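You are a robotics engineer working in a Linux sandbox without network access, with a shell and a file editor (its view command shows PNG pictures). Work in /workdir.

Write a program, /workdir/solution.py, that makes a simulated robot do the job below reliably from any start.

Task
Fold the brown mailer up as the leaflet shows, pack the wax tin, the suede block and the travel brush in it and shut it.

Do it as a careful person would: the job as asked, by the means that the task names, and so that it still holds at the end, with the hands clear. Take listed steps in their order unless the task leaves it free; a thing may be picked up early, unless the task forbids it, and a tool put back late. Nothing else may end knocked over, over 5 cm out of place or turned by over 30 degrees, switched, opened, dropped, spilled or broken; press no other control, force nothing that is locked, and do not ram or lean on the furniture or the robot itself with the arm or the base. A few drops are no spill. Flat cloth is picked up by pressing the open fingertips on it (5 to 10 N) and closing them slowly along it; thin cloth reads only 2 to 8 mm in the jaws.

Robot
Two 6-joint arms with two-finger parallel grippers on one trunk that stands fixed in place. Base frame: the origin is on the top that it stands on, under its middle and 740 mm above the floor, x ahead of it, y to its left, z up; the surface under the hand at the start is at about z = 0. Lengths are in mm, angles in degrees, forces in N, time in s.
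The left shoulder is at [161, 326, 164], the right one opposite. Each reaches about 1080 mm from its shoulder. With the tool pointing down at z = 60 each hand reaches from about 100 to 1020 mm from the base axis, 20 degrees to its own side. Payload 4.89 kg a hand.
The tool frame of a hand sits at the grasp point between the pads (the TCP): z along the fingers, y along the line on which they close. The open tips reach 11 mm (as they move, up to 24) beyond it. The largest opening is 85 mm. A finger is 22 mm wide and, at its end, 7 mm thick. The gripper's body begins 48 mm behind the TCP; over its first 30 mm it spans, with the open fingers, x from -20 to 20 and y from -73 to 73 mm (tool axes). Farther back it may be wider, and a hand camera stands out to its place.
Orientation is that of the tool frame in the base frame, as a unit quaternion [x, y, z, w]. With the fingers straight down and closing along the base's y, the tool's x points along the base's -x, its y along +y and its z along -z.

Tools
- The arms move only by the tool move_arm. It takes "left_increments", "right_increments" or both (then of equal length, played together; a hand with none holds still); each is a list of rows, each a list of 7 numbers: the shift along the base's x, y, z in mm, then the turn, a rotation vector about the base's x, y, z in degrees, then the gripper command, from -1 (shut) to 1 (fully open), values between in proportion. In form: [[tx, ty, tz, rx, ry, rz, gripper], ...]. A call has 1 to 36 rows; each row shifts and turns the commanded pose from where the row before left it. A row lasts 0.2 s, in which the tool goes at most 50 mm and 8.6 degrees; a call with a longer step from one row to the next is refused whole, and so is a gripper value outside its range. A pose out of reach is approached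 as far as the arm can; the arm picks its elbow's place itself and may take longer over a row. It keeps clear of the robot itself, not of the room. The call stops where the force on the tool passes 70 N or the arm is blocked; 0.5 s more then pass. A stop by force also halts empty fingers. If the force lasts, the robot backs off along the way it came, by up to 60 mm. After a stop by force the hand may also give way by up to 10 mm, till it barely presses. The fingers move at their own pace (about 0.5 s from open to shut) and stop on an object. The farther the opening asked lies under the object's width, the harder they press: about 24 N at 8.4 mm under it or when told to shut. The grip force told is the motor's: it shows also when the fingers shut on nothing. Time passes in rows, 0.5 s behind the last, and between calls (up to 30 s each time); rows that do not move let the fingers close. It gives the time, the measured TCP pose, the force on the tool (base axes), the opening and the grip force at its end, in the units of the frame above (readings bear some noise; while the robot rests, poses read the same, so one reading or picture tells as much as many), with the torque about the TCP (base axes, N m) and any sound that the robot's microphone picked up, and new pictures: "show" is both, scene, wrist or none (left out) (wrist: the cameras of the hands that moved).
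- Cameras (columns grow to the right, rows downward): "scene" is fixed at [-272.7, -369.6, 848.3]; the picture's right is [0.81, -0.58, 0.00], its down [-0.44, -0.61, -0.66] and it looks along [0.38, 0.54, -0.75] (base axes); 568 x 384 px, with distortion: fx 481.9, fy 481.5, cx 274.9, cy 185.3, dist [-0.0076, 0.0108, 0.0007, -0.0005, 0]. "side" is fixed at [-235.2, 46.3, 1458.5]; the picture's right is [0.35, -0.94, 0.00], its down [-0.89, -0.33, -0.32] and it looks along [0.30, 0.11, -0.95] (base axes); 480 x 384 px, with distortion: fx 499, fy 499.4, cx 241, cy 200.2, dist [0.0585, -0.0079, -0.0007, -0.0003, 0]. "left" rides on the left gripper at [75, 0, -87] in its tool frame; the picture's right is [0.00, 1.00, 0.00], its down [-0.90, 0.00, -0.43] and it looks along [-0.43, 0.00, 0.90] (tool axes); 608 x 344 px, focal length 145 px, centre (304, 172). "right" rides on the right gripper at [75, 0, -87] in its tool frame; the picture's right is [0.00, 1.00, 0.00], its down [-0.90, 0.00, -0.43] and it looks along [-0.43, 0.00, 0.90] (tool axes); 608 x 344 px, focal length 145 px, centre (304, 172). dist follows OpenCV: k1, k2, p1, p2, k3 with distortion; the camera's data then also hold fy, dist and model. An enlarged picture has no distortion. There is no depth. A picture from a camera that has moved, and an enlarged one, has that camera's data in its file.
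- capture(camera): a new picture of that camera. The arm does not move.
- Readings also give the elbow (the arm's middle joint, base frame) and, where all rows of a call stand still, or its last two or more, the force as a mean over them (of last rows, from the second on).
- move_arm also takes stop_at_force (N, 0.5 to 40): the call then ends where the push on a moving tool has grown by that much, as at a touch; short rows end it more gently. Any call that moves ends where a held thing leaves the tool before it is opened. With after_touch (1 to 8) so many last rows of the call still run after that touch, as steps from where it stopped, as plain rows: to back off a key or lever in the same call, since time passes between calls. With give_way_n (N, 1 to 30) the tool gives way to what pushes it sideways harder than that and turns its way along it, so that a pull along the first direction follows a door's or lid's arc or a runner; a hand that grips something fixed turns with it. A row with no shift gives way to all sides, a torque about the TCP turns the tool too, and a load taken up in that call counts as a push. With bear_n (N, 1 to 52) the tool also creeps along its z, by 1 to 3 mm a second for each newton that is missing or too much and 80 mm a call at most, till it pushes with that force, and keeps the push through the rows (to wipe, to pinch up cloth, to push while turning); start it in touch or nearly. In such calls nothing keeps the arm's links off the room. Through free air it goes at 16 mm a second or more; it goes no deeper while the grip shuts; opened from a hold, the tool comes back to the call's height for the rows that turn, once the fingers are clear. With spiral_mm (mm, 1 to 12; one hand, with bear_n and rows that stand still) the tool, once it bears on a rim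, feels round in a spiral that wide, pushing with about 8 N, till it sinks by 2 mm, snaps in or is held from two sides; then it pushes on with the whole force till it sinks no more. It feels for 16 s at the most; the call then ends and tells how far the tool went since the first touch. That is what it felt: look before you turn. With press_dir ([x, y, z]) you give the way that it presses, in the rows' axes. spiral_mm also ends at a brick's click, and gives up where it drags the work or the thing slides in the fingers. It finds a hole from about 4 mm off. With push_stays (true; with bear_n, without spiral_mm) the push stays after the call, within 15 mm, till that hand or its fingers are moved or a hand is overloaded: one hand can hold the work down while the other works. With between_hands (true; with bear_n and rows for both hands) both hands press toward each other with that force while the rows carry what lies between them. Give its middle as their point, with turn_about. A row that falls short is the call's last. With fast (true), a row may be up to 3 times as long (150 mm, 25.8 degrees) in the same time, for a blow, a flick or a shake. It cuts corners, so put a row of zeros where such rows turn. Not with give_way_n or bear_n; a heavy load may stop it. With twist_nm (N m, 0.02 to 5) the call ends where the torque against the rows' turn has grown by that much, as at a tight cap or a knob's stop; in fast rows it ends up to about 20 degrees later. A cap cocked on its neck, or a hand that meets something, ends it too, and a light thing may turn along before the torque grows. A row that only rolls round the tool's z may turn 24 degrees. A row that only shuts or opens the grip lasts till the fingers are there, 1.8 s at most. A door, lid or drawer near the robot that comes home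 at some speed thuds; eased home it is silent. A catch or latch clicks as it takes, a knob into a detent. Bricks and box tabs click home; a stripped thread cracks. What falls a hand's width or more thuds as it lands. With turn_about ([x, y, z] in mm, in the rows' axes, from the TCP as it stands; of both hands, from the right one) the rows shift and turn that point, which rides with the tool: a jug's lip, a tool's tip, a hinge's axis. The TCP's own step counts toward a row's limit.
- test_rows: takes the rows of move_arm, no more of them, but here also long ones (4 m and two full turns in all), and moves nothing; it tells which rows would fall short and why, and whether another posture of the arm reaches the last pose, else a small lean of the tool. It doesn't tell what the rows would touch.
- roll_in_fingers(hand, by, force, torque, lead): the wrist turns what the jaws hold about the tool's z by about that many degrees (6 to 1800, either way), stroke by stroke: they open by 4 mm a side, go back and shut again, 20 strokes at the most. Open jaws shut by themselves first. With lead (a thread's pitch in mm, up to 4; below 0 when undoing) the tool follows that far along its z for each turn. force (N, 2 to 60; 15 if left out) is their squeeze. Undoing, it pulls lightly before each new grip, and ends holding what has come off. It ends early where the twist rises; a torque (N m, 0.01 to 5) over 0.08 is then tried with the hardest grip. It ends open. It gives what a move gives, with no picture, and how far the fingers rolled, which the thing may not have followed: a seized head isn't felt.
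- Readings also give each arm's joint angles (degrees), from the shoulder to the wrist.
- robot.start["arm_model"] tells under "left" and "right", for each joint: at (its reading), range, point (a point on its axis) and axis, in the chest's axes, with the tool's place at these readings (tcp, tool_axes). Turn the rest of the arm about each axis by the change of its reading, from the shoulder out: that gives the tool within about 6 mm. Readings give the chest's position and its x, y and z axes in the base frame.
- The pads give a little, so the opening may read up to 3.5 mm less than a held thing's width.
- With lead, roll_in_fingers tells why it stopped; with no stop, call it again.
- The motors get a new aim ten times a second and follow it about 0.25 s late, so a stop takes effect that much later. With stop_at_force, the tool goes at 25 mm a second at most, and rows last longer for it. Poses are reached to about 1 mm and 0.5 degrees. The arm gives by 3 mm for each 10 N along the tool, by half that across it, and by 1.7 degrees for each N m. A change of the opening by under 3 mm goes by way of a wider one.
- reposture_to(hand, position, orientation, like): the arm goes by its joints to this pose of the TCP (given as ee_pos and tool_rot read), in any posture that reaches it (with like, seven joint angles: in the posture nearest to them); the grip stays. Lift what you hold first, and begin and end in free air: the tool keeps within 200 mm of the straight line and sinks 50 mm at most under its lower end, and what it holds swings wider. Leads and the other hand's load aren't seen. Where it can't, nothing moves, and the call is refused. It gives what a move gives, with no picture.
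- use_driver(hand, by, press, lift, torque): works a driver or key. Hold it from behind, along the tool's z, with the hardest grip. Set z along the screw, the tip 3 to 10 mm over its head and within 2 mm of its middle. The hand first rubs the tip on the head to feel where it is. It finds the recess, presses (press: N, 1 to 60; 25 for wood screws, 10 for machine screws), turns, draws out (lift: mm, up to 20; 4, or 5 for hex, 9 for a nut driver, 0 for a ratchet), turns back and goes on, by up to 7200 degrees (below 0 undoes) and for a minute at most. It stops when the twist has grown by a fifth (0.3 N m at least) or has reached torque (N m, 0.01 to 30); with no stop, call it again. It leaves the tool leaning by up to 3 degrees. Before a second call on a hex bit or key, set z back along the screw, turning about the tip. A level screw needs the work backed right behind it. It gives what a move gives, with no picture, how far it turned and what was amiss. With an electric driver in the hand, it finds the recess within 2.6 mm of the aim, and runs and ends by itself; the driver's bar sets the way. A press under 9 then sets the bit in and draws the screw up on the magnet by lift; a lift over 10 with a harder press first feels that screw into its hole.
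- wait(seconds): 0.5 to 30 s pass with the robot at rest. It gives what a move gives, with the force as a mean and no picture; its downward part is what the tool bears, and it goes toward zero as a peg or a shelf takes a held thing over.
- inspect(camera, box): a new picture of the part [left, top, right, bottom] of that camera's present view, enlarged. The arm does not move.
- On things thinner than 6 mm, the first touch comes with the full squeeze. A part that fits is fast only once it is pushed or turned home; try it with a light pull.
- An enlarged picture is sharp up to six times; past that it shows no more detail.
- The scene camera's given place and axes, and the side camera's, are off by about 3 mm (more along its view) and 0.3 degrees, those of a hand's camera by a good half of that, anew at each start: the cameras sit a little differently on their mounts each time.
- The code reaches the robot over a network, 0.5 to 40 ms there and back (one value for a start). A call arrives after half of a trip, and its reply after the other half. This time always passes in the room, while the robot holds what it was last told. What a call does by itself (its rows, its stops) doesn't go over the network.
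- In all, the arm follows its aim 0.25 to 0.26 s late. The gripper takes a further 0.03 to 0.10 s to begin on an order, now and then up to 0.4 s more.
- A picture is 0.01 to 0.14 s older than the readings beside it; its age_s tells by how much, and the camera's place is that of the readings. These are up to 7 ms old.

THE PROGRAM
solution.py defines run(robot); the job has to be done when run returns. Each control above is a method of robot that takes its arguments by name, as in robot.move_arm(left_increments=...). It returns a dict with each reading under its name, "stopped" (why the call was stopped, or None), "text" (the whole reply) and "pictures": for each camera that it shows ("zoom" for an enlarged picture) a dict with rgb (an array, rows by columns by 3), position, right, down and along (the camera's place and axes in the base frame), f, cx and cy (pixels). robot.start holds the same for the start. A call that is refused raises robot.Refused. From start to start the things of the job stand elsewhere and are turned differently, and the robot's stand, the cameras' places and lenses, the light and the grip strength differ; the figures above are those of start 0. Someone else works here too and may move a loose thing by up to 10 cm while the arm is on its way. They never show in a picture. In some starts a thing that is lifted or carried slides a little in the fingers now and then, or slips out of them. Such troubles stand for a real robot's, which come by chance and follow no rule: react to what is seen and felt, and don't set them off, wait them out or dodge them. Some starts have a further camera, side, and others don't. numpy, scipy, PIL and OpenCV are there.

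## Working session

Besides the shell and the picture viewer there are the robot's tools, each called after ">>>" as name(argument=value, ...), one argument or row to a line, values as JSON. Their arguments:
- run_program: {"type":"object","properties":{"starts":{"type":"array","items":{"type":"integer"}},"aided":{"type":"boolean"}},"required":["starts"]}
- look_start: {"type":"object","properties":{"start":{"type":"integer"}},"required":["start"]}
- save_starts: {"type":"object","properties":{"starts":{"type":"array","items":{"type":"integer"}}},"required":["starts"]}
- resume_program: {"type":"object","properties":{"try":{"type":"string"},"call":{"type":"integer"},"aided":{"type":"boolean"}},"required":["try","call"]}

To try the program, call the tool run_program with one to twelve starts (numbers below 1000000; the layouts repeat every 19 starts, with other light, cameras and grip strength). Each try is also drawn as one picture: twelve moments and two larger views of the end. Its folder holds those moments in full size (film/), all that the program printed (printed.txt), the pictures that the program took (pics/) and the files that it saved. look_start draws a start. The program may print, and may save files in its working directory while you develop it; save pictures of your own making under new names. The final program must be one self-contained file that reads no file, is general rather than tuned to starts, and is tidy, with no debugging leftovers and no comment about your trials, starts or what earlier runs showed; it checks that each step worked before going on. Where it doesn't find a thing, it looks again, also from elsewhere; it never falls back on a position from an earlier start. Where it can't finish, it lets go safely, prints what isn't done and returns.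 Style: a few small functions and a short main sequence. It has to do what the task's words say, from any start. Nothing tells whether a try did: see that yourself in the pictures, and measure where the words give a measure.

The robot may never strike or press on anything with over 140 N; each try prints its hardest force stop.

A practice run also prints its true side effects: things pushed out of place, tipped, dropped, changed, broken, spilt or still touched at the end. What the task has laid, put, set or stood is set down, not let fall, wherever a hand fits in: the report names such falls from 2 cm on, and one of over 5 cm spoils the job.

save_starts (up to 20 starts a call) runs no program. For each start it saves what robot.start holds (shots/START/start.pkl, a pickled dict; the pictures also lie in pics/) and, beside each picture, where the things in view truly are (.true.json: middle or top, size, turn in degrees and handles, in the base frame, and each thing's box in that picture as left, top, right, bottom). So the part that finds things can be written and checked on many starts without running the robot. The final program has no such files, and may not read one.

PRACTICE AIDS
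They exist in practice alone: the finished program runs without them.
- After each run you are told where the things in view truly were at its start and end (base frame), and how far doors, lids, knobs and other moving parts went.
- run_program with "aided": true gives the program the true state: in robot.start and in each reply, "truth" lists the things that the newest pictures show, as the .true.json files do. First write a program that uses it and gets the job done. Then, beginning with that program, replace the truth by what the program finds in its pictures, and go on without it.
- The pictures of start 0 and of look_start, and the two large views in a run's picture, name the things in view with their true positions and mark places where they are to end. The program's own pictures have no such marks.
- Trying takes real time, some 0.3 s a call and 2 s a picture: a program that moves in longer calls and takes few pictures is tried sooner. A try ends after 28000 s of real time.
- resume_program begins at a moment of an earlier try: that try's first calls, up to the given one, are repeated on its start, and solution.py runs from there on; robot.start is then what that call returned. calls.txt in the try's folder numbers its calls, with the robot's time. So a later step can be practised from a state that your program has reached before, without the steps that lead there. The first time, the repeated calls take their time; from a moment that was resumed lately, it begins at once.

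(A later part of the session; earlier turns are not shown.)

```bash
cd /workdir; cat src/b_room.py src/b_see.py
```

```text
def balls(*rods):
    """Rows of x, y, z and radius that fill these rods, each given by its ends and radius."""
    return np.vstack([np.linspace([*a, r], [*b, r], 2 + int(np.linalg.norm(np.subtract(a, b)) / 30)) for a, b, r in rods])


def gap(these, those):
    return (np.linalg.norm(these[:, None, :3] - those[None, :, :3], axis=2) - these[:, 3:] - those[:, 3]).min()


MAST = balls(((0, 0, 0), (0, 0, 30), 48), ((-60, 0, 75), (35, 0, 75), 25), ((10, 0, 80), (-110, 0, 850), 20))


def arm_shape(hand, way):
    """Balls for the arm's base and upper arm, its forearm and its hand, and the degrees that its joints have left."""
    mirror = vec(1, hand, 1, 1)
    tip, (camera, jaws, fingers) = way.tip * mirror[:3], way.turn.apply(np.eye(3)) * mirror[:3]
    wrist, shoulder = tip - 266 * fingers, vec(*pan_axis(1), 163)
    ahead, side = vec(*unit(stretch(1, wrist)), 0), vec(*unit(stretch(1, wrist) + 90), 0)
    outer = np.cross(fingers, side) / np.linalg.norm(np.cross(fingers, side))
    knee = wrist - 100 * outer - 127 * side
    span = vec((knee - shoulder) @ ahead, knee[2] - 163)
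    length = np.clip(np.linalg.norm(span), 40, 816)
    lift = unit(bearing(span) + np.degrees(np.arccos((425 ** 2 + length ** 2 - 392 ** 2) / (850 * length))))
    elbow = shoulder + 425 * (lift[0] * ahead + [0, 0, lift[1]])
    near = balls((shoulder - [0, 0, 143], shoulder, 62), (shoulder + 58 * side, shoulder + 158 * side, 60), (shoulder + 138 * side, elbow + 138 * side, 50))
    middle = balls((elbow + 20 * side, elbow + 150 * side, 57), (elbow + 7 * side, knee, 38))
    far = balls((knee - 20 * side, knee + 110 * side, 41), (wrist - 110 * outer, wrist - 10 * outer, 41), (wrist - 22 * fingers, tip - 114 * fingers, 41),
                (tip - 134 * fingers + 40 * camera, tip - 123 * fingers + 81 * camera, 24), (tip - 90 * fingers - 55 * jaws, tip - 90 * fingers + 55 * jaws, 20))
    twist = abs(bearing([-camera @ outer, camera @ np.cross(fingers, outer)]))
    return near * mirror, middle * mirror, far * mirror, min(175 - twist, (length - 118) / 2, (810 - length) / 2)


def room(hand, way, obstacles):
    """About how many millimetres the arm has to spare at a waypoint in the base frame."""
    near, middle, far, joints = arm_shape(hand, way)
    whole = np.vstack([near, middle, far])
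    return min(2 * joints, gap(near, far) - 45, gap(whole, MAST), gap(whole, obstacles),
               (far[:, 2] - far[:, 3]).min() + 10, 690 - (far[:, 0] + far[:, 3]).max())


def roomiest(options, room_of, enough):
    """The first option that has room enough, else the one with the most."""
    tried = []
    for option in options:
        tried.append((room_of(option), option))
        if tried[-1][0] >= enough:
            break
    return max(tried, key=lambda pair: pair[0])[1]


def eased(hand, way):
    """The waypoint in the base frame, its wrist leaning outward a little if the arm would otherwise meet its own shoulder."""
    def spare(way):
        near, _, far, _ = arm_shape(hand, way)
        return gap(near, far) - 45

    axis = unit(bearing((way.tip - way.turn.apply([0, 0, 266]))[:2] - pan_axis(hand)) + 90)
    return roomiest((way._replace(turn=spin(*lean * axis) * way.turn) for lean in range(13)), spare, 2)


def polar_path(hand, here, goal, height, wider):
    """Waypoints in the base frame, at one height, round the arm's own base and the way that the wrist can turn."""
    def polar(way):
        fingers, reach = way.turn.apply([0, 0, 1]), way.tip[:2] - pan_axis(hand)
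        lean = vec(fingers[1], -fingers[0], 0) * np.degrees(np.arccos(min(1, -fingers[2]))) / (np.hypot(*fingers[:2]) + 1e-9)
        twist = bearing((spin(*-lean) * way.turn).apply([1, 0, 0])) - stretch(hand, way.tip - 266 * fingers)
        return vec(np.linalg.norm(reach), (hand * bearing(reach) + 120) % 360 - 120, twist % 360, *lean)

    start, end, ways = polar(here), polar(goal), []
    steps = int(np.abs((end - start) / [45, 2600 / max(start[0], end[0]), 7.5, 7.5, 7.5, 7.5]).max()) + 1
    for part in np.linspace(0, 1, steps + 1)[1:]:
        radius, angle, twist, *lean = start + part * (end - start)
        tip = vec(*pan_axis(hand) + (radius + wider * np.sin(np.pi * part)) * unit(hand * angle), height)
        ways.append(Way(tip, spin(*lean) * down(twist + stretch(hand, tip + spin(*lean).apply([0, 0, 266]))), goal.opening))
    return ways


def route(arms, hand, goal, height, things=()):
    """Waypoints to the goal at that height, or higher or wider where the other arm, the leaflet or those things are in the way."""
    def room_on(ways):
        return min(gap(np.array([(*way.tip, 40) for way in ways]), obstacles), *(room(hand, way, obstacles) for way in ways))

    here, obstacles = arms.at(hand), np.vstack([*arm_shape(-hand, arms.to_base(arms.at(-hand)))[:3], *arms.standing, *things])
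    path = roomiest((polar_path(hand, arms.to_base(here), arms.to_base(goal), height + higher, wider)
                     for higher in (0, 50, 110, 180) for wider in (0, 50, -50, 100, -100)), room_on, 10)
    return [Way(vec(*here.tip[:2], max(path[0].tip[2], here.tip[2]))), *map(arms.from_base, path), goal]


def stand_by(arms, hand):
    goal = arms.from_base(Way(vec(340, -hand * 250, 280), down(180), 0))
    if np.linalg.norm(goal.tip - arms.at(hand).tip) > 20:
        arms.go(hand, *route(arms, hand, goal, 280))


def both_halves(*outline):
    return [*outline, *((-x, y) for x, y in outline[::-1])]


def blank_panels():
    """Each panel's parent, a point and the direction of its crease, and its outline on the flat blank."""
    ear = [(83.5, 51.5), (125, 51.5), (128.5, 55), (128.5, 93), (103, 107.5), (83.5, 109)]
    wing = [(77.5, 112.5), (90, 116), (100, 121), (110, 128), (120, 138), (131.5, 152), (131.5, 181.5), (77.5, 200)]
    corner = [vec(52, 239.5) + 22 * unit(a) for a in range(0, 91, 15)]
    notch = [vec(0, -110) + 10.5 * unit(a) for a in (0, 30, 60)]
    panels = {"floor": (None, (0, 0), (1, 0), both_halves((85.8, -48.7), (85.8, 48.7))),
              "front": ("floor", (0, -48.7), (-1, 0), both_halves((83.5, -48.7), (83.5, -110), *notch, (0, -99.5))),
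              "back": ("floor", (0, 48.7), (1, 0), both_halves((83.5, 48.7), (83.5, 110.4))),
              "lid": ("back", (0, 110.4), (1, 0), both_halves((77.5, 110.4), (77.5, 205.3))),
              "tuck": ("lid", (0, 205.3), (1, 0), both_halves((74, 205.3), *corner))}
    for hand, side in HANDS.items():
        for name, parent, outline in (("front ear", "front", np.multiply(ear, (1, -1))), ("back ear", "back", ear), ("wing", "lid", wing),
                                      ("wall", "floor", [(85.8, -49), (147.8, -49), (147.8, 49), (85.8, 49)]),
                                      ("rim", f"{side} wall", [(147.8, -47), (152.3, -47), (152.3, 47), (147.8, 47)]),
                                      ("inner", f"{side} rim", [(152.3, -46.5), (213.3, -43.3), (213.3, 43.3), (152.3, 46.5)])):
            panels[f"{side} {name}"] = (parent, (hand * outline[0][0], 0), (0, -hand), np.multiply(outline, (hand, 1)))
    return panels


PANELS = blank_panels()
CREASES = list(PANELS)[1:]


def edge_pairs(outline):
    """Points every few millimetres round an outline, each followed by one a little farther on."""
    points = []
    for a, b in zip(np.array(outline), np.roll(outline, -1, 0)):
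        count = int(np.linalg.norm(b - a) / 6)
        points += [a + (b - a) * (k + 0.5 + step) / count for k in range(count) for step in (0, 0.1)]
    return points


CORNERS = [np.array([(*p, 0, 1) for p in panel[3]]) for panel in PANELS.values()]
EDGES = [np.array([(*p, 0, 1) for p in edge_pairs(panel[3])]) for panel in PANELS.values()]


def folded(shape, points):
    """Each panel's points in the base frame, for a shape that gives x, y, yaw and the creases' angles."""
    frames = {}
    for name, (parent, point, axis, _) in PANELS.items():
        frame = np.eye(4)
        if parent:
            frame[:3, :3] = cv2.Rodrigues(np.radians(shape[name]) * vec(*axis, 0))[0]
            frame[:3, 3] = vec(*point, 0) - frame[:3, :2] @ point
        else:
            frame[:3, :3], frame[:3, 3] = cv2.Rodrigues(np.radians([0, 0, shape["yaw"]]))[0], (shape["x"], shape["y"], CARD / 2)
        frames[name] = frames.get(parent, np.eye(4)) @ frame
    return [p @ frame[:3].T for p, frame in zip(points, frames.values())]


def flat(x, y, yaw):
    return {"x": x, "y": y, "yaw": yaw, **dict.fromkeys(CREASES, 0.0)}


def camera_axes(picture):
    return np.array([picture["right"], picture["down"], picture["along"]])


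def in_view(picture, points):
    return (points - picture["position"]) @ camera_axes(picture).T


def pixels(picture, seen):
    return seen[..., :2] / np.maximum(seen[..., 2:], 1) * picture["f"] + (picture["cx"] - 0.5, picture["cy"] - 0.5)


def sample(image, where):
    return cv2.remap(image, where.astype(np.float32), None, cv2.INTER_LINEAR, borderValue=0)


def ramp(values, low, high):
    return np.clip((values - low) / (high - low), 0, 1).astype(np.float32)


# Edges of the open gripper in its own camera's view, in the tool frame: two ends, and a step toward the background.
GRIPPER_EDGES = (((-10.4, 42.6, 5), (-10.4, 42.6, -25), (0, -0.9, 0)), ((11.6, 43.6, 8.1), (11.6, 48, 8.1), (0, 0, 0.9)),
                 ((12.6, 8, -49.4), (12.6, 12, -49.4), (0, 0, 0.45)))


def mount_error(picture, place, turn):
    """How far a hand's camera sits off its given place, along its own axes, from where it sees the dark gripper."""
    errors = np.mgrid[-4:4:25j, -4:4:25j, -7:7:43j].reshape(3, -1).T
    green, contrast = cv2.GaussianBlur(picture["rgb"][..., 1].astype(np.float32), (0, 0), 0.8), 0
    for side in (-1, 1):
        points = np.vstack([(np.linspace(a, b, 5) + np.multiply(step, side)) * (1, y, 1) for a, b, step in GRIPPER_EDGES for y in (-1, 1)])
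        contrast += side * sample(green, pixels(picture, in_view(picture, place + turn.apply(points)) - errors[:, None])).sum(axis=1)
    return errors[np.argmax(contrast - (errors ** 2).sum(axis=1))]


def tinted(picture):
    """Adds colour maps to a picture. They rest on ratios of the channels, which shade hardly changes."""
    r, g, b = 100 * np.log(cv2.GaussianBlur(picture["rgb"].astype(np.float32), (0, 0), 0.8) + 8).transpose(2, 0, 1)
    warm, yellow = r - g, g - b
    brown = np.clip((yellow + 0.5 * warm - 24) / 12, -1, 1)
    card = brown * np.where(brown > 0, ramp(yellow, 14, 24), np.maximum(ramp(-warm, 2, 8) * ramp(g, 350, 390), ramp(g, 460, 485)))
    return {**picture, "card": card, "table": ramp(-warm, 0, 6) * ramp(yellow + 0.4 * warm, -2, 4) * ramp(g, 385, 400), "red": ramp(warm - yellow, 8, 35),
            "blue": ramp(-yellow, 15, 40), "orange": ramp(warm + yellow + (r - 480) / 5, 35, 95), "light": r / 100}


def silhouette(picture, outlines):
    mask = np.zeros(picture["rgb"].shape[:2], np.uint8)
    for outline in outlines:
        seen, kept = in_view(picture, outline), []
        for a, b in zip(seen, np.roll(seen, -1, 0)):
            kept += [a] * int(a[2] > 8) + [a + (b - a) * (8 - a[2]) / (b[2] - a[2] + 1e-9)] * int((a[2] > 8) != (b[2] > 8))
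        if kept:
            cv2.fillPoly(mask, [np.int32(8 * pixels(picture, np.array(kept)))], 1, shift=3)
    return mask


def agreement(shape, pictures):
    """Card pixels under a shape speak for it. Others speak more strongly against it, as other things are brown too."""
    outlines = folded(shape, CORNERS)
    covered = np.concatenate([p["card"][silhouette(p, outlines) > 0] for p in pictures])
    return float(np.minimum(covered, 3 * covered).sum())


def edge_errors(picture, shape, points, reach):
    """How many mm the card's outline lies off the model's, at the points where that shows; and how each change moves them."""
    seen, mask = in_view(picture, points), silhouette(picture, folded(shape, CORNERS))
    place, scale = pixels(picture, seen[:, ::2]), seen[0, ::2, 2] / picture["f"]
    normal = (pixels(picture, seen[0, 1::2]) - place[0]) @ [[0, 1], [-1, 0]]
    normal /= np.linalg.norm(normal, axis=1, keepdims=True) + 1e-9
    inside = sample(mask, place[0, :, None] + normal[:, None] * vec(-2.5, 2.5)[:, None]).astype(int) @ (1, -1)
    normal *= inside[:, None]
    steps = np.arange(-reach - 4, reach + 5)
    profile = sample(picture["card"], place[0, :, None] + normal[:, None] * steps[:, None])
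    smooth = cv2.blur(profile, (3, 1))
    clear = np.minimum(smooth[:, 1:-7], -smooth[:, 7:-1])
    best = np.argmax(clear - 0.3 * (steps[4:-4] / reach) ** 2, axis=1)
    window = np.take_along_axis(profile, best[:, None] + np.arange(9), axis=1)
    offset = best - reach - 4.5 + ramp(window, -0.3, 0.3).sum(axis=1)
    good = (clear.max(axis=1) > 0.4) & (seen[0, ::2, 2] > 25)
    moves = np.einsum("pni,ni->np", place[1:] - place[0], normal)
    return (offset * scale - CARD / 2)[good], (moves * scale[:, None])[good]


def fitted(guess, doubts, pictures):
    """The shape near the guess whose outline best meets the pictures; doubts tells what may be off, and how far."""
    shape, spread = dict(guess), vec(*doubts.values())
    for reach, near in ((30, 12), (20, 8), (14, 5), (10, 3), (8, 2), (6, 1.5), (6, 1.5)):
        points = np.array([np.vstack(folded(s, EDGES)) for s in (shape, *({**shape, k: shape[k] + 0.1} for k in doubts))])
        errors, moves = map(np.concatenate, zip(*(edge_errors(p, shape, points, reach) for p in pictures)))
        moves, strayed, step = 10 * moves, vec(*(shape[k] - guess[k] for k in doubts)), np.zeros(len(doubts))
        for _ in range(4):
            weighted = moves.T / (1 + ((errors - moves @ step) / near) ** 2) ** 2 / (2 * near) ** 2
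            step = np.linalg.solve(weighted @ moves + np.diag(spread ** -2), weighted @ errors - strayed / spread ** 2)
        shape.update({k: shape[k] + change for k, change in zip(doubts, step)})
    return shape, errors


def bent_onto(shape, before, angles, pictures):
    """Bends creases that were to get these angles till the shape covers the card best; the angles have the benefit of the doubt."""
    def score(shape):
        return agreement(shape, pictures) - 3 * sum(abs(shape[k] - angles[k]) for k in angles)

    shape = max(({**shape, **{k: before[k] + part * (angles[k] - before[k]) for k in angles}} for part in np.linspace(0, 1, 5)), key=score)
    for k, angle in angles.items():
        shape = max(({**shape, k: value} for value in {shape[k], *np.linspace(before[k], angle, 7), 0, angle / 3}), key=score)
    return shape


def shifted_onto(shape, pictures):
    """Slides and turns a shape till it covers the card in the pictures best."""
    for step in (40, 40, 25, 25, 15, 15, 8, 8, 4):
        for key, size in (("x", step), ("y", step), ("yaw", step / 4)):
            shape = max(({**shape, key: shape[key] + way * size} for way in (0, -1, 1)), key=lambda s: agreement(s, pictures))
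    return shape
```

```bash
cd /workdir; cat src/b_spot.py src/b_track.py src/c_fold.py
```

```text
def oblong(length, width, middle=0.0):
    return np.array(both_halves((length / 2, -width / 2), (length / 2, width / 2))) + (middle, 0)


def disc(radius):
    return np.array([radius * unit(a) for a in range(0, 360, 15)])


# A mark on an item: its colour map, its outlines on the top, how far it runs down the sides,
# the contrast that other things reach too, and by how much the mark usually exceeds that.
Mark = namedtuple("Mark", "colour outlines depth stray usual")
# An item, with its place in the box, whether it lies across the box there, and the lean of the hand that packs it.
Item = namedtuple("Item", "size outline marks place across lean")
BLOCK_ENDS = [oblong(13, 27, x) for x in (-22.5, 22.5)]
ITEMS = {
    "wax tin": Item((52, 52, 17), disc(26), [Mark("red", [disc(26)], 8, 0, 0.25), Mark("light", [disc(20)], 0, 0, 0.6)], (19, -14), False, 0),
    "suede block": Item((58, 27, 16), oblong(58, 27), [Mark("blue", [oblong(32, 27)], 16, 0, 0.4), Mark("light", BLOCK_ENDS, 0, 0, 0.3)], (16, 29), False, -10),
    "travel brush": Item((80, 28, 22), oblong(80, 28), [Mark("orange", [oblong(80, 28)], 14, 0.18, 0.45)], (-33, 1.5), True, 0),
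}


class Area:
    """A rectangle of the table, cut into square cells."""

    def __init__(self, low, high, cell):
        self.cell = cell
        self.xy = np.dstack(np.meshgrid(np.arange(low[0], high[0], cell), np.arange(low[1], high[1], cell)))

    def seen(self, picture, colour, z):
        """One of a picture's colour maps as it would look from straight above, for things at that height."""
        return sample(picture[colour], pixels(picture, in_view(picture, np.insert(self.xy, 2, z, axis=2))))

    def distance(self, point):
        return np.linalg.norm(self.xy - point[:2], axis=2)

    def clearance(self, mask):
        """Each cell's distance to the nearest marked one."""
        return np.minimum(cv2.distanceTransform(np.uint8(mask == 0), cv2.DIST_L2, 5), 1000) * self.cell

    def marked(self, outlines):
        mask = np.zeros(self.xy.shape[:2], np.uint8)
        for outline in outlines:
            cv2.fillPoly(mask, [np.int32(8 * (outline[:, :2] - self.xy[0, 0]) / self.cell)], 1, shift=3)
        return mask


def placed(outline, x, y, yaw):
    return outline[:, :2] @ [unit(yaw), unit(yaw + 90)] + (x, y)


def stencil(outlines, cell, beside=(), spared=()):
    """A filter for the contrast of outlines with their surroundings. What is beside them counts as part, unless it is spared."""
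    half = cell * np.ceil((np.abs(np.vstack([*outlines, *beside, *spared])).max() + 12) / cell)
    square = Area((-half, -half), (half + cell / 2,) * 2, cell)
    inside = square.marked(outlines) | square.marked(beside) & ~square.marked(spared)
    around = (square.clearance(inside) <= 5 + cell) & (inside == 0)
    return np.float32(inside / inside.sum() - around / around.sum())


def best_match(area, yaws, score):
    """The highest of score(yaw) over the area, and its x, y and yaw."""
    peaks = [(cv2.minMaxLoc(score(yaw)), yaw) for yaw in yaws]
    (_, value, _, (column, row)), yaw = max(peaks, key=lambda peak: peak[0][1])
    return value, vec(*area.xy[row, column], yaw)


def spot_blank(pictures):
    area, outlines = Area((-250, -600), (650, 600), 5), folded(flat(0, 0, 0), CORNERS)
    card = sum(area.seen(p, "card", CARD) for p in pictures) / len(pictures)
    return best_match(area, range(0, 360, 4), lambda yaw: cv2.filter2D(card, -1, stencil([placed(o, 0, 0, yaw) for o in outlines], area.cell)))


def spot_item(item, pictures, area, allowed, yaws, base=0.0, near=None):
    """How clearly the pictures show that item in an area, and where. Told a place near it, it also reckons with its sides."""
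    top, eye = base + item.size[2], pictures[0]["position"]

    def contrast(seen, yaw, outlines, depth):
        outlines = [placed(o, 0, 0, yaw) for o in outlines]
        sides = [] if near is None else [o + (eye[:2] - near[:2] - o) * d / (eye[2] - top + d) for o in outlines for d in np.linspace(0, depth, 6)]
        return cv2.filter2D(seen, -1, stencil(outlines, area.cell, sides, [placed(item.outline, 0, 0, yaw)]))

    def score(yaw):
        marks = [(contrast(seen, yaw, outlines, depth) - stray) / usual for seen, (_, outlines, depth, stray, usual) in zip(maps, item.marks)]
        return np.maximum(marks, 0).prod(axis=0) ** (1 / len(marks)) * allowed

    maps = [sum(area.seen(p, mark.colour, top) for p in pictures) / len(pictures) for mark in item.marks]
    return best_match(area, [0] if item.size[0] == item.size[1] else yaws, score)


class Table(Area):
    """A map of the table top: how far it reaches, where it is bare, and what stands on it."""

    def __init__(self, pictures, shape):
        super().__init__((-200, -800), (760, 800), 5)
        seen = np.max([self.seen(p, "table", 0) for p in pictures], axis=0) > 0.5
        seen = (self.clearance(self.clearance(~seen) > 15) <= 15) | self.marked(folded(shape, CORNERS))
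        columns, rows = (np.flatnonzero(counts > 0.3 * counts.max()) for counts in (seen.sum(axis=0), seen.sum(axis=1)))
        self.top = np.zeros(seen.shape, bool)
        self.top[rows[0]:rows[-1], columns[0]:columns[-1]] = True
        self.edge = self.xy[0, columns[-1], 0]
        self.bare = self.top & (self.clearance(self.clearance(seen) > 35) > 55)
        covered = self.top & (seen == 0) & (self.xy[..., 0] > 280)
        _, patches, sizes, _ = cv2.connectedComponentsWithStats(np.uint8(covered))
        self.tall = self.clearance(self.clearance(covered & (sizes[patches, 4] > 1000)) > 50) > 50
        rim = self.xy[self.tall & (self.clearance(~self.tall) < 40)][::60]
        self.standing = [(*xy, z, 15) for xy in rim for z in (20, 75, 130, 185, 240)]


# Places from which the hands look over the table: ahead, aside, up, and the wrist's lean.
VIEWS = (((270, 150, 300, 25), (360, 330, 310, 35)), ((340, 110, 330, 38), (400, 430, 330, 15)), ((210, 135, 260, 0),))
SWAYING = {"front": 2, "back": 3, "lid": 4, "tuck": 4, **{f"{side} {part}": 4 for side in HANDS.values() for part in ("front ear", "back ear", "wing")}}


class Eyes:
    """Keeps track of the table, the mailer and the items with the cameras on the hands."""

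    def __init__(self, arms):
        self.arms, self.items = arms, {}
        self.mount = {h: mount_error(arms.reading["pictures"][name], *arms.measured(h)) for h, name in HANDS.items()}
        self.shape = self.table = None

    def picture(self, hand):
        picture = self.arms.robot.capture(camera=HANDS[hand])["pictures"][HANDS[hand]]
        return tinted({**picture, "position": picture["position"] + self.mount[hand] @ camera_axes(picture)})

    def overview(self, views):
        pictures, arms = [], self.arms
        for x, y, z, lean in views:
            arms.move({h: route(arms, h, arms.from_base(Way(vec(x, -h * y, z), down(180, lean), 0)), 330) for h in HANDS})
            pictures += [self.picture(h) for h in HANDS]
        return pictures

    def survey(self):
        """Finds the flat blank, maps the table and finds the items."""
        pictures = []
        for views in VIEWS:
            pictures += self.overview(views)
            score, pose = spot_blank(pictures)
            if score > 0.6:
                self.shape = flat(*pose)
                self.follow(pictures=pictures)
                self.table = Table(pictures, self.shape)
                self.arms.standing = self.table.standing
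                for name in ITEMS:
                    self.search(name, pictures)
                return
        raise Failed("the mailer is not to be seen")

    def pose(self):
        return vec(self.shape["x"], self.shape["y"], wrap(self.shape["yaw"]))

    def follow(self, angles=(), pictures=None):
        """Measures the mailer afresh, after a step that was to bring creases to these angles; the hands' frame goes with it."""
        pictures, angles = pictures or [self.picture(h) for h in HANDS], dict(angles)
        doubts = {"x": 6, "y": 6, "yaw": 3, **{k: v for k, v in SWAYING.items() if abs(self.shape[k]) > 5}, **dict.fromkeys(angles, 6)}
        shape = bent_onto(self.shape, self.shape, angles, pictures)
        moved = shifted_onto(shape, pictures)
        if agreement(moved, pictures) > 1.1 * agreement(shape, pictures):
            shape = shifted_onto(bent_onto(moved, self.shape, angles, pictures), pictures)
        shape, errors = fitted(shape, doubts, pictures)
        if len(errors) > 20:
            self.shape.update({k: shape[k] for k in ("x", "y", "yaw", *angles)})
        self.arms.set_frame(*self.pose())
        return self.shape

    def apart(self, name, area, distance=24):
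        """The cells of an area that lie so far from the other items."""
        return np.all([area.distance(pose) > distance for other, pose in self.items.items() if other != name], axis=0)

    def search(self, name, pictures=None):
        """Looks for an item all over the table, from other places too if need be."""
        allowed = self.table.top & ~self.table.tall & self.apart(name, self.table)
        for views in VIEWS * 2:
            score, pose = spot_item(ITEMS[name], pictures or self.overview(views), self.table, allowed, range(0, 180, 10))
            if score > 0.15:
                self.items[name] = pose
                return
            pictures = None
        raise Failed(f"the {name} is not to be seen")

    def close_look(self, name, picture, near, reach, base=0.0):
        """The exact pose of an item that lies within that reach of a place, or None."""
        wide = Area(near[:2] - reach - 60, near[:2] + reach + 60, 2.5)
        likely = self.apart(name, wide) * (wide.distance(near) < reach) * (1 - wide.distance(near) / 400)
        pose = spot_item(ITEMS[name], [picture], wide, likely, range(0, 180, 10), base, near)[1]
        narrow = Area(pose[:2] - 70, pose[:2] + 70, 1)
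        score, pose = spot_item(ITEMS[name], [picture], narrow, narrow.distance(pose) < 14, pose[2] + np.arange(-12, 13, 1.5), base, pose)
        return pose if score > 0.4 else None

    def relocate(self, name, picture, near):
        """Notes where an item lies now. Tells whether the picture showed it close by; else it is sought all over the table."""
        pose = self.close_look(name, picture, near, 130)
        if pose is None:
            self.search(name)
        else:
            self.items[name] = pose
        return pose is not None

    def obstacles(self, name=None):
        """Balls for what stands on the table, the mailer's raised panels and the other items."""
        found = [*self.table.standing, *((*p, 3) for p in np.vstack(folded(self.shape, EDGES))[::4] if p[2] > 8)]
        for other, pose in self.items.items():
            length, width, _ = ITEMS[other].size
            if other != name:
                found += [(*(pose[:2] + part * (length - width) * unit(pose[2])), 10, width / 2) for part in (-0.5, 0, 0.5)]
        return np.array(found)


HINGE_X, HINGE_Y, WALL, LID, RIM_X = 83.3, 48.7, 61.7, 94.9, 83.5
FINGER = 11.0

# A flap that is lifted off the table: its crease's name, a point on that crease, the way to its edge and how far that is.
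Flap = namedtuple("Flap", "crease hinge out length")
TUCK_FLAP = Flap("tuck", vec(30, HINGE_Y + WALL + LID), vec(0, 1), 56.2)
FRONT_FLAP = Flap("front", vec(-30, -HINGE_Y), vec(0, -1), 61.3)


def outward(hand):
    return 90 - 90 * hand


def lowest(turn):
    """How far a corner of the shut fingertips lies under their middle."""
    return -min(turn.apply([[x, y, 0] for x in (-FINGER, FINGER) for y in (-7, 7)])[:, 2])


def press(arms, hand, xy, turn, newtons=32.0):
    """Pins the card under the shut fingertips."""
    level = CARD + lowest(turn)
    arms.go(hand, Way(vec(*xy, level + 4), turn, 0))
    arms.trust_reading(hand)
    arms.go(hand, Way(vec(*xy, level - 1), turn, pace=2.5), Way(vec(*xy, level - newtons / 3), pace=5))
    bear(arms, hand, newtons)


def bear(arms, hand, newtons):
    """Brings a pressing hand to that force."""
    for _ in range(3):
        missing = newtons - arms.force(hand)[2]
        if abs(missing) < 5:
            return
        arms.go(hand, above(arms.at(hand), -missing / 3, pace=4))


def swing(flap, radius, angles, back, up, pace):
    """Fingertip waypoints round a crease that lies on the table."""
    return [Way(vec(*(flap.hinge + flap.out * (radius * unit(a)[0] + back)), up + radius * unit(a)[1]), pace=pace) for a in angles]


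def beside(flap, height, turn=None, pace=45):
    return Way(vec(*(flap.hinge + flap.out * (flap.length + FINGER + 5)), height), turn, 0, pace)


def catch_edge(arms, hand, flap, turn, deeper):
    """Pushes the fingers' side against a flat flap's edge, and swings it up."""
    level, hold, out = lowest(turn), arms.force(-hand)[2], vec(*flap.out, 0)
    # Friction digs the tips in when they slide away from the shoulder, and lifts them the other way.
    away, across = vec(*arms.stretch_way(hand), 0), vec(out[1], -out[0], 0)
    low = level - 1.2 - 2 * out @ away - deeper
    start = beside(flap, low).tip + across * np.sign(across @ away) * np.clip(4 - 12 * out @ away, 0, 10)
    arms.go(hand, Way(vec(*start[:2], level + 4), turn, pace=25))
    arms.trust_reading(hand)
    arms.go(hand, Way(start, turn, pace=2))
    arms.go(hand, Way(beside(flap, low).tip - (9 + deeper) * out, pace=3))
    edge = (arms.felt(hand).tip[:2] - flap.hinge) @ flap.out - flap.length
    bear(arms, -hand, hold)
    arms.go(hand, *swing(flap, flap.length - 4, (0, 3, 7, 12), edge, low + 0.6, 4), *pause(0.4),
            *swing(flap, flap.length - 3.5, range(18, 61, 7), edge, level - 0.8, 8))


def lift_flap(arms, eyes, hand, flap, turn):
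    """While the other hand pins the card, creases a flap until its edge stays off the table."""
    depths = [0, 0.6, 0, 1.2, 1.8]
    arms.go(hand, beside(flap, 0.75 * flap.length, turn))
    while eyes.follow({flap.crease: max(24, eyes.shape[flap.crease])})[flap.crease] < 12:
        if not depths:
            raise Failed(f"the {flap.crease} flap would not lift")
        catch_edge(arms, hand, flap, turn, depths.pop(0))
        arms.go(hand, beside(flap, 0.75 * flap.length, turn))


def get_under(flap):
    """Waypoints that take the fingertips under a creased flap and begin to raise it."""
    return [beside(flap, 3, pace=25), *swing(flap, flap.length, range(18, 44, 5), FINGER - 2.5, 3 - flap.length * unit(18)[1], 8)]


def pinch(flap, angle, **rest):
    """The grip on a flap that stands at that angle."""
    tip = vec(*(flap.hinge + flap.out * 28 * unit(angle)[0]), CARD / 2 + 28 * unit(angle)[1])
    return Way(tip, spin(z=bearing(flap.out) - 90) * down(0, 0, 90 - angle), **rest)


def on_flap(flap, out, z, turn=None, pace=45):
    return Way(vec(*(flap.hinge + out * flap.out), z), turn, pace=pace)


def plan_grab(arms, flap, obstacles):
    """The right hand's turn for lifting a flap, and a pose for the left one that pins the card behind it."""
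    turns = [down(bearing(flap.out) - swivel) for swivel in (0, 12)]
    turn = roomiest(turns, lambda turn: room(1, arms.to_base(beside(flap, 3, turn)), obstacles), 15)
    right = [part for way in (beside(flap, 60, turn), on_flap(flap, 6, 25, turn), pinch(flap, 58)) for part in arm_shape(1, arms.to_base(way))[:3]]
    leans = sorted(((x, y) for x in range(-24, 25, 12) for y in range(-24, 25, 12)), key=np.linalg.norm)
    pins = (Way(on_flap(flap, -behind, 3).tip + (aside, 0, 0), down(camera, *lean), 0)
            for lean in leans for behind in (70, 86) for aside in (-10, 25) for camera in range(0, 360, 45))
    obstacles = np.vstack([obstacles, *right])
    return turn, roomiest(pins, lambda way: room(-1, arms.to_base(way), obstacles), 20)


def check_pinch(arms):
    if not 1 < arms.read(1, "opening") < 4:
        raise Failed("the flap is not in the jaws")


def close_on(arms, grip):
    arms.trust_reading(1)
    arms.go(1, grip._replace(pace=15), Way(None, opening=0), *pause(0.4))
    check_pinch(arms)


def grab_flap(arms, eyes, flap):
    """The left hand pins the blank while the right one bends a flap up and pinches it."""
    planned, (turn, pin), grip = eyes.pose(), plan_grab(arms, flap, eyes.obstacles()), pinch(flap, 58, opening=34)
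    stand_by(arms, 1)
    arms.go(-1, *route(arms, -1, above(pin, 45), 100))
    arms.go(1, *route(arms, 1, beside(flap, 60, turn), 90))
    eyes.follow()
    if np.abs(wrap(eyes.pose() - planned)).max() > 15:
        raise Failed("the blank has been moved")
    press(arms, -1, pin.tip[:2], pin.turn)
    lift_flap(arms, eyes, 1, flap, turn)
    arms.go(1, *get_under(flap), on_flap(flap, 6, 25, pace=10), *pause(0.4), on_flap(flap, 57, 35, pace=25), on_flap(flap, 65, 70), along(grip, -42))
    close_on(arms, grip)
    eyes.shape[flap.crease] = 58
    arms.go(-1, above(pin, 40))
    stand_by(arms, -1)


def chain(wall, lid, hand_angle, slack):
    """The pinch on the tuck flap that gives the back wall and the lid's crease these angles."""
    y, z = vec(HINGE_Y, 0) + WALL * unit(wall) + (LID + slack) * unit(wall + lid)
    return above(pinch(TUCK_FLAP._replace(hinge=vec(TUCK_FLAP.hinge[0], y)), hand_angle, pace=22), z)


def chain_angles(shape):
    return shape["back"], shape["lid"], np.clip(shape["back"] + shape["lid"] + shape["tuck"], 58, 110), 0


def grab_raised_tuck(arms, eyes):
    """Pinches the tuck flap where a creased back wall holds it up."""
    stand_by(arms, -1)
    arms.go(1, *route(arms, 1, along(chain(*chain_angles(eyes.shape)), -55, opening=70), 260))
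    eyes.follow({k: eyes.shape[k] for k in ("back", "lid", "tuck")})
    close_on(arms, chain(*chain_angles(eyes.shape))._replace(opening=70))


def fold_back_wall(arms, eyes):
    """Leads the pinched tuck flap so that the back wall is creased well past square and the lid stays leaning back."""
    legs = ([(25, 0, 65, 4), (60, 0, 85, 5), (100, 0, 115, 5.5)], [(60, 0, 78, 3), (20, 0, 56, 2)],
            [(55, -50, 58, 0), (110, -70, 75, 0), (153, -80, 90, 0)], [(153, -80, 90, 0)] * 2 + [(90, -40, 90, 0)])
    fetch_blank(arms, eyes)
    turn, last = down(-90, -17, -15), chain_angles(eyes.shape)
    arms.go(-1, *route(arms, -1, Way(vec(0, -24, 50), turn, 0), 200))
    eyes.follow()
    press(arms, -1, (0, -24), turn, 38)
    for leg in legs:
        check_pinch(arms)
        arms.go(1, *(chain(*angles) for a, b in zip([last, *leg], leg) for angles in np.linspace(a, b, 5)[1:]), *pause(0.4))
        last = leg[-1]
    arms.go(1, Way(None, opening=40), along(arms.at(1), -45, opening=40))
    arms.go(-1, Way(vec(0, -24, 20)))


def fold_front_wall(arms, eyes):
    flap, pushed = (FRONT_FLAP._replace(hinge=vec(x, -HINGE_Y)) for x in (54, 66))
    press(arms, -1, (-30, 28), down(-90, -18, -3), 38)
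    arms.go(1, Way(vec(120, 0, 190), None, 0), Way(vec(60, -110, 90), down(-90)))
    lift_flap(arms, eyes, 1, flap, down(-90))
    arms.go(1, *get_under(flap), *swing(pushed, 45, (*range(45, 151, 15), 155), FINGER, CARD, 12), *pause(7),
            *swing(pushed, 45, (120, 90, 70), 16, 5, 25), Way(vec(66, -95, 90)))
    arms.go(-1, Way(vec(-45, 15, 85)))


def hold_floor(arms, hand):
    """Pins the floor on that hand's side, from above the walls, unless it does so already."""
    if arms.force(hand)[2] < 15 or np.linalg.norm(arms.at(hand).tip[:2] - (42 * hand, 0)) > 12:
        turn = down(outward(hand), 14 * hand)
        rise(arms, 85, *HANDS)
        arms.go(hand, Way(vec(60 * hand, 0, 85), turn, 0))
        press(arms, hand, (42 * hand, 0), turn, 25)


def sweep_ear(arms, hand, end):
    """Sweeps a front (-1) or back (1) ear nearly flat onto its wall, so that it springs back to square."""
    def way(out, into, z, lean_out, lean_y, swivel=0, pace=14):
        turn = down(-90 + hand * swivel, hand * lean_out, lean_y)
        return Way(vec(hand * (HINGE_X + out), end * (HINGE_Y - into), z), turn, 0, pace)

    if end > 0:
        start = [way(66, 10, 85, 6, 0, 90, 45), way(66, -34, 14, 14, 8, 90, 30), way(33, -33, 12, 32, 10, 90, 25)]
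        sweep = [way(30, 14, 12, 26, 10, 90), way(16, 29, 33, 16, 0, 45)]
    else:
        start = [way(66, -10, 85, 0, -6, 0, 45), way(64, -36, 12, 0, -6, 0, 30), way(32, -34, 10, 0, -10, 0, 25)]
        sweep = [way(29, 11, 10, 9, -11, 20), way(15, 29, 33, 12, 4)]
    sweep += [way(-8, 32, 33, 10, 2 - 8 * end), way(-19, 26, 27, 5, -16 * end)]
    hold_floor(arms, -hand)
    arms.go(hand, *start)
    arms.trust_reading(hand)
    arms.go(hand, *sweep, way(-26, 21, 12, 4, -16 * end, 0, 8), way(-27, 16, 12, 4, -16 * end, 0, 4), *pause(2.4),
            *sweep[:1:-1], way(16, 30, 33, 12, 4), way(30, 36, 85, 8, 0, 0, 45))


def fold_ears(arms, eyes, hand):
    """Sweeps in the ears on that hand's side, and then pins the floor there, from where its camera sees them."""
    for end, wall, leaning in ((-1, "front", 78), (1, "back", 69)):
        ear = f"{HANDS[hand]} {wall} ear"
        if eyes.shape[ear] < 70:
            sweep_ear(arms, hand, end)
            eyes.shape[ear] = 90
            eyes.follow({wall: leaning})
    hold_floor(arms, hand)


def right_walls(arms, eyes):
    """Nudges both long walls upright again, or their ears would stand too high for the side walls."""
    front = lambda y, z, pace=45: Way(vec(58, y, z), down(-90), 0, pace)
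    back = lambda y, z, pace=45: Way(vec(30, y, z), down(0, 8, 8), 0, pace)
    hold_floor(arms, -1)
    arms.go(1, front(-20, 85), front(-88, 85), front(-88, 42), front(-58, 42, 10), *pause(1), front(-80, 42), front(-80, 90))
    arms.go(1, Way(vec(110, -30, 140)), Way(vec(120, 100, 200), down(0, 8, 8)), back(215, 200), back(215, 105), back(165, 112, 20),
            back(105, 145, 15), *pause(2.4), back(190, 125, 25), back(195, 215), Way(vec(130, 100, 215)), Way(vec(150, 22, 130)))


def side_angles(hand):
    return {f"{HANDS[hand]} {part}": angle for part, angle in (("wall", 90), ("rim", 85), ("inner", 94))}


def lift_side(arms, eyes, hand):
    """Creases the inner wall up off the table, while the other hand pins the outer one."""
    turn, over = down(outward(hand), 0, 12), down(outward(-hand), -14 * hand, -4)
    rise(arms, 85, *HANDS)
    arms.move({hand: [Way(vec(230 * hand, 22, 85), turn, 0)], -hand: [*pause(0.6), Way(vec(122 * hand, -8, 85), over, 0)]})
    press(arms, -hand, (122 * hand, -8), over)
    lift_flap(arms, eyes, hand, Flap(f"{HANDS[hand]} inner", vec(150 * hand, 22), vec(hand, 0), 63.3), turn)


def push_till_click(arms, hand, way, depths):
    for depth in depths:
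        arms.go(hand, above(way, -depth, pace=3))
        if arms.heard("click") or arms.force(hand)[2] > 54:
            break
    return arms.heard("click")


def roll_side(arms, hand):
    """Raises a side wall, rolls its inner wall over and down, and presses it with the palm. Tells whether the tabs clicked."""
    def fork(x, z, lean, opening, y, tilt=12, pace=15):
        middle = vec(x, z) + opening / 2 * unit(-lean)
        return Way(vec(hand * middle[0], y, middle[1]), down(-90, hand * lean, tilt), opening, pace)

    path = ((212, 8, 12, 0, 28), (175, 38, 18, 0, 20), (135, 66, 26, 0, 10), (100, 84, 34, 50, 0, 14), (72, 84, 40, 50, 0, 14),
            (50, 76, 40, 50, 0, 14), (46, 63, 25, 46, 0), (53, 38, 10, 35, 10, 0), (60, 30, 2, 30, 22, -22), (81, 24, 0, 4.5, 29, -39))
    arms.go(hand, fork(232, 85, 12, 0, 28, pace=45))
    hold_floor(arms, -hand)
    arms.go(hand, fork(232, 45, 12, 0, 28, pace=45), fork(228, 6, 12, 0, 28, pace=25))
    arms.go(hand, *(fork(*p) for p in path))
    astride = fork(81, 11, 0, 4.5, 29, -39, 5)
    arms.go(hand, astride)
    clicked = arms.heard("click") or push_till_click(arms, hand, astride, (5, 8, 10.5, 13, 15.5, 18))
    arms.go(hand, fork(81, 18, 0, 4.5, 29, -39), fork(74, 27, 0, 20, 29, -36), fork(74, 85, 0, 20, 0, 0, 45), Way(vec(130 * hand, 0, 130)))
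    return clicked


def press_tabs(arms, hand):
    """Presses on the inner wall's top edge with the shut fingertips."""
    rise(arms, 85, -hand)
    arms.go(-hand, Way(vec(-150 * hand, 0, 130)))
    for y in (0, -20, 20):
        touch = Way(vec(hand * (RIM_X - 3), y, WALL + 2), down(-90, -10 * hand), 0)
        arms.go(hand, above(touch, 25), above(touch, 6, pace=10))
        clicked = push_till_click(arms, hand, touch, np.arange(3, 22, 3))
        arms.go(hand, above(touch, 25, pace=10))
        if clicked:
            return
    raise Failed("a side wall's tabs did not click home")


def fold_side(arms, eyes, hand):
    wall, _, inner = side_angles(hand)
    if eyes.shape[wall] < 15 and eyes.shape[inner] < 15:
        lift_side(arms, eyes, hand)
    if not roll_side(arms, hand) and eyes.follow(side_angles(hand))[wall] > 80:
        press_tabs(arms, hand)
```

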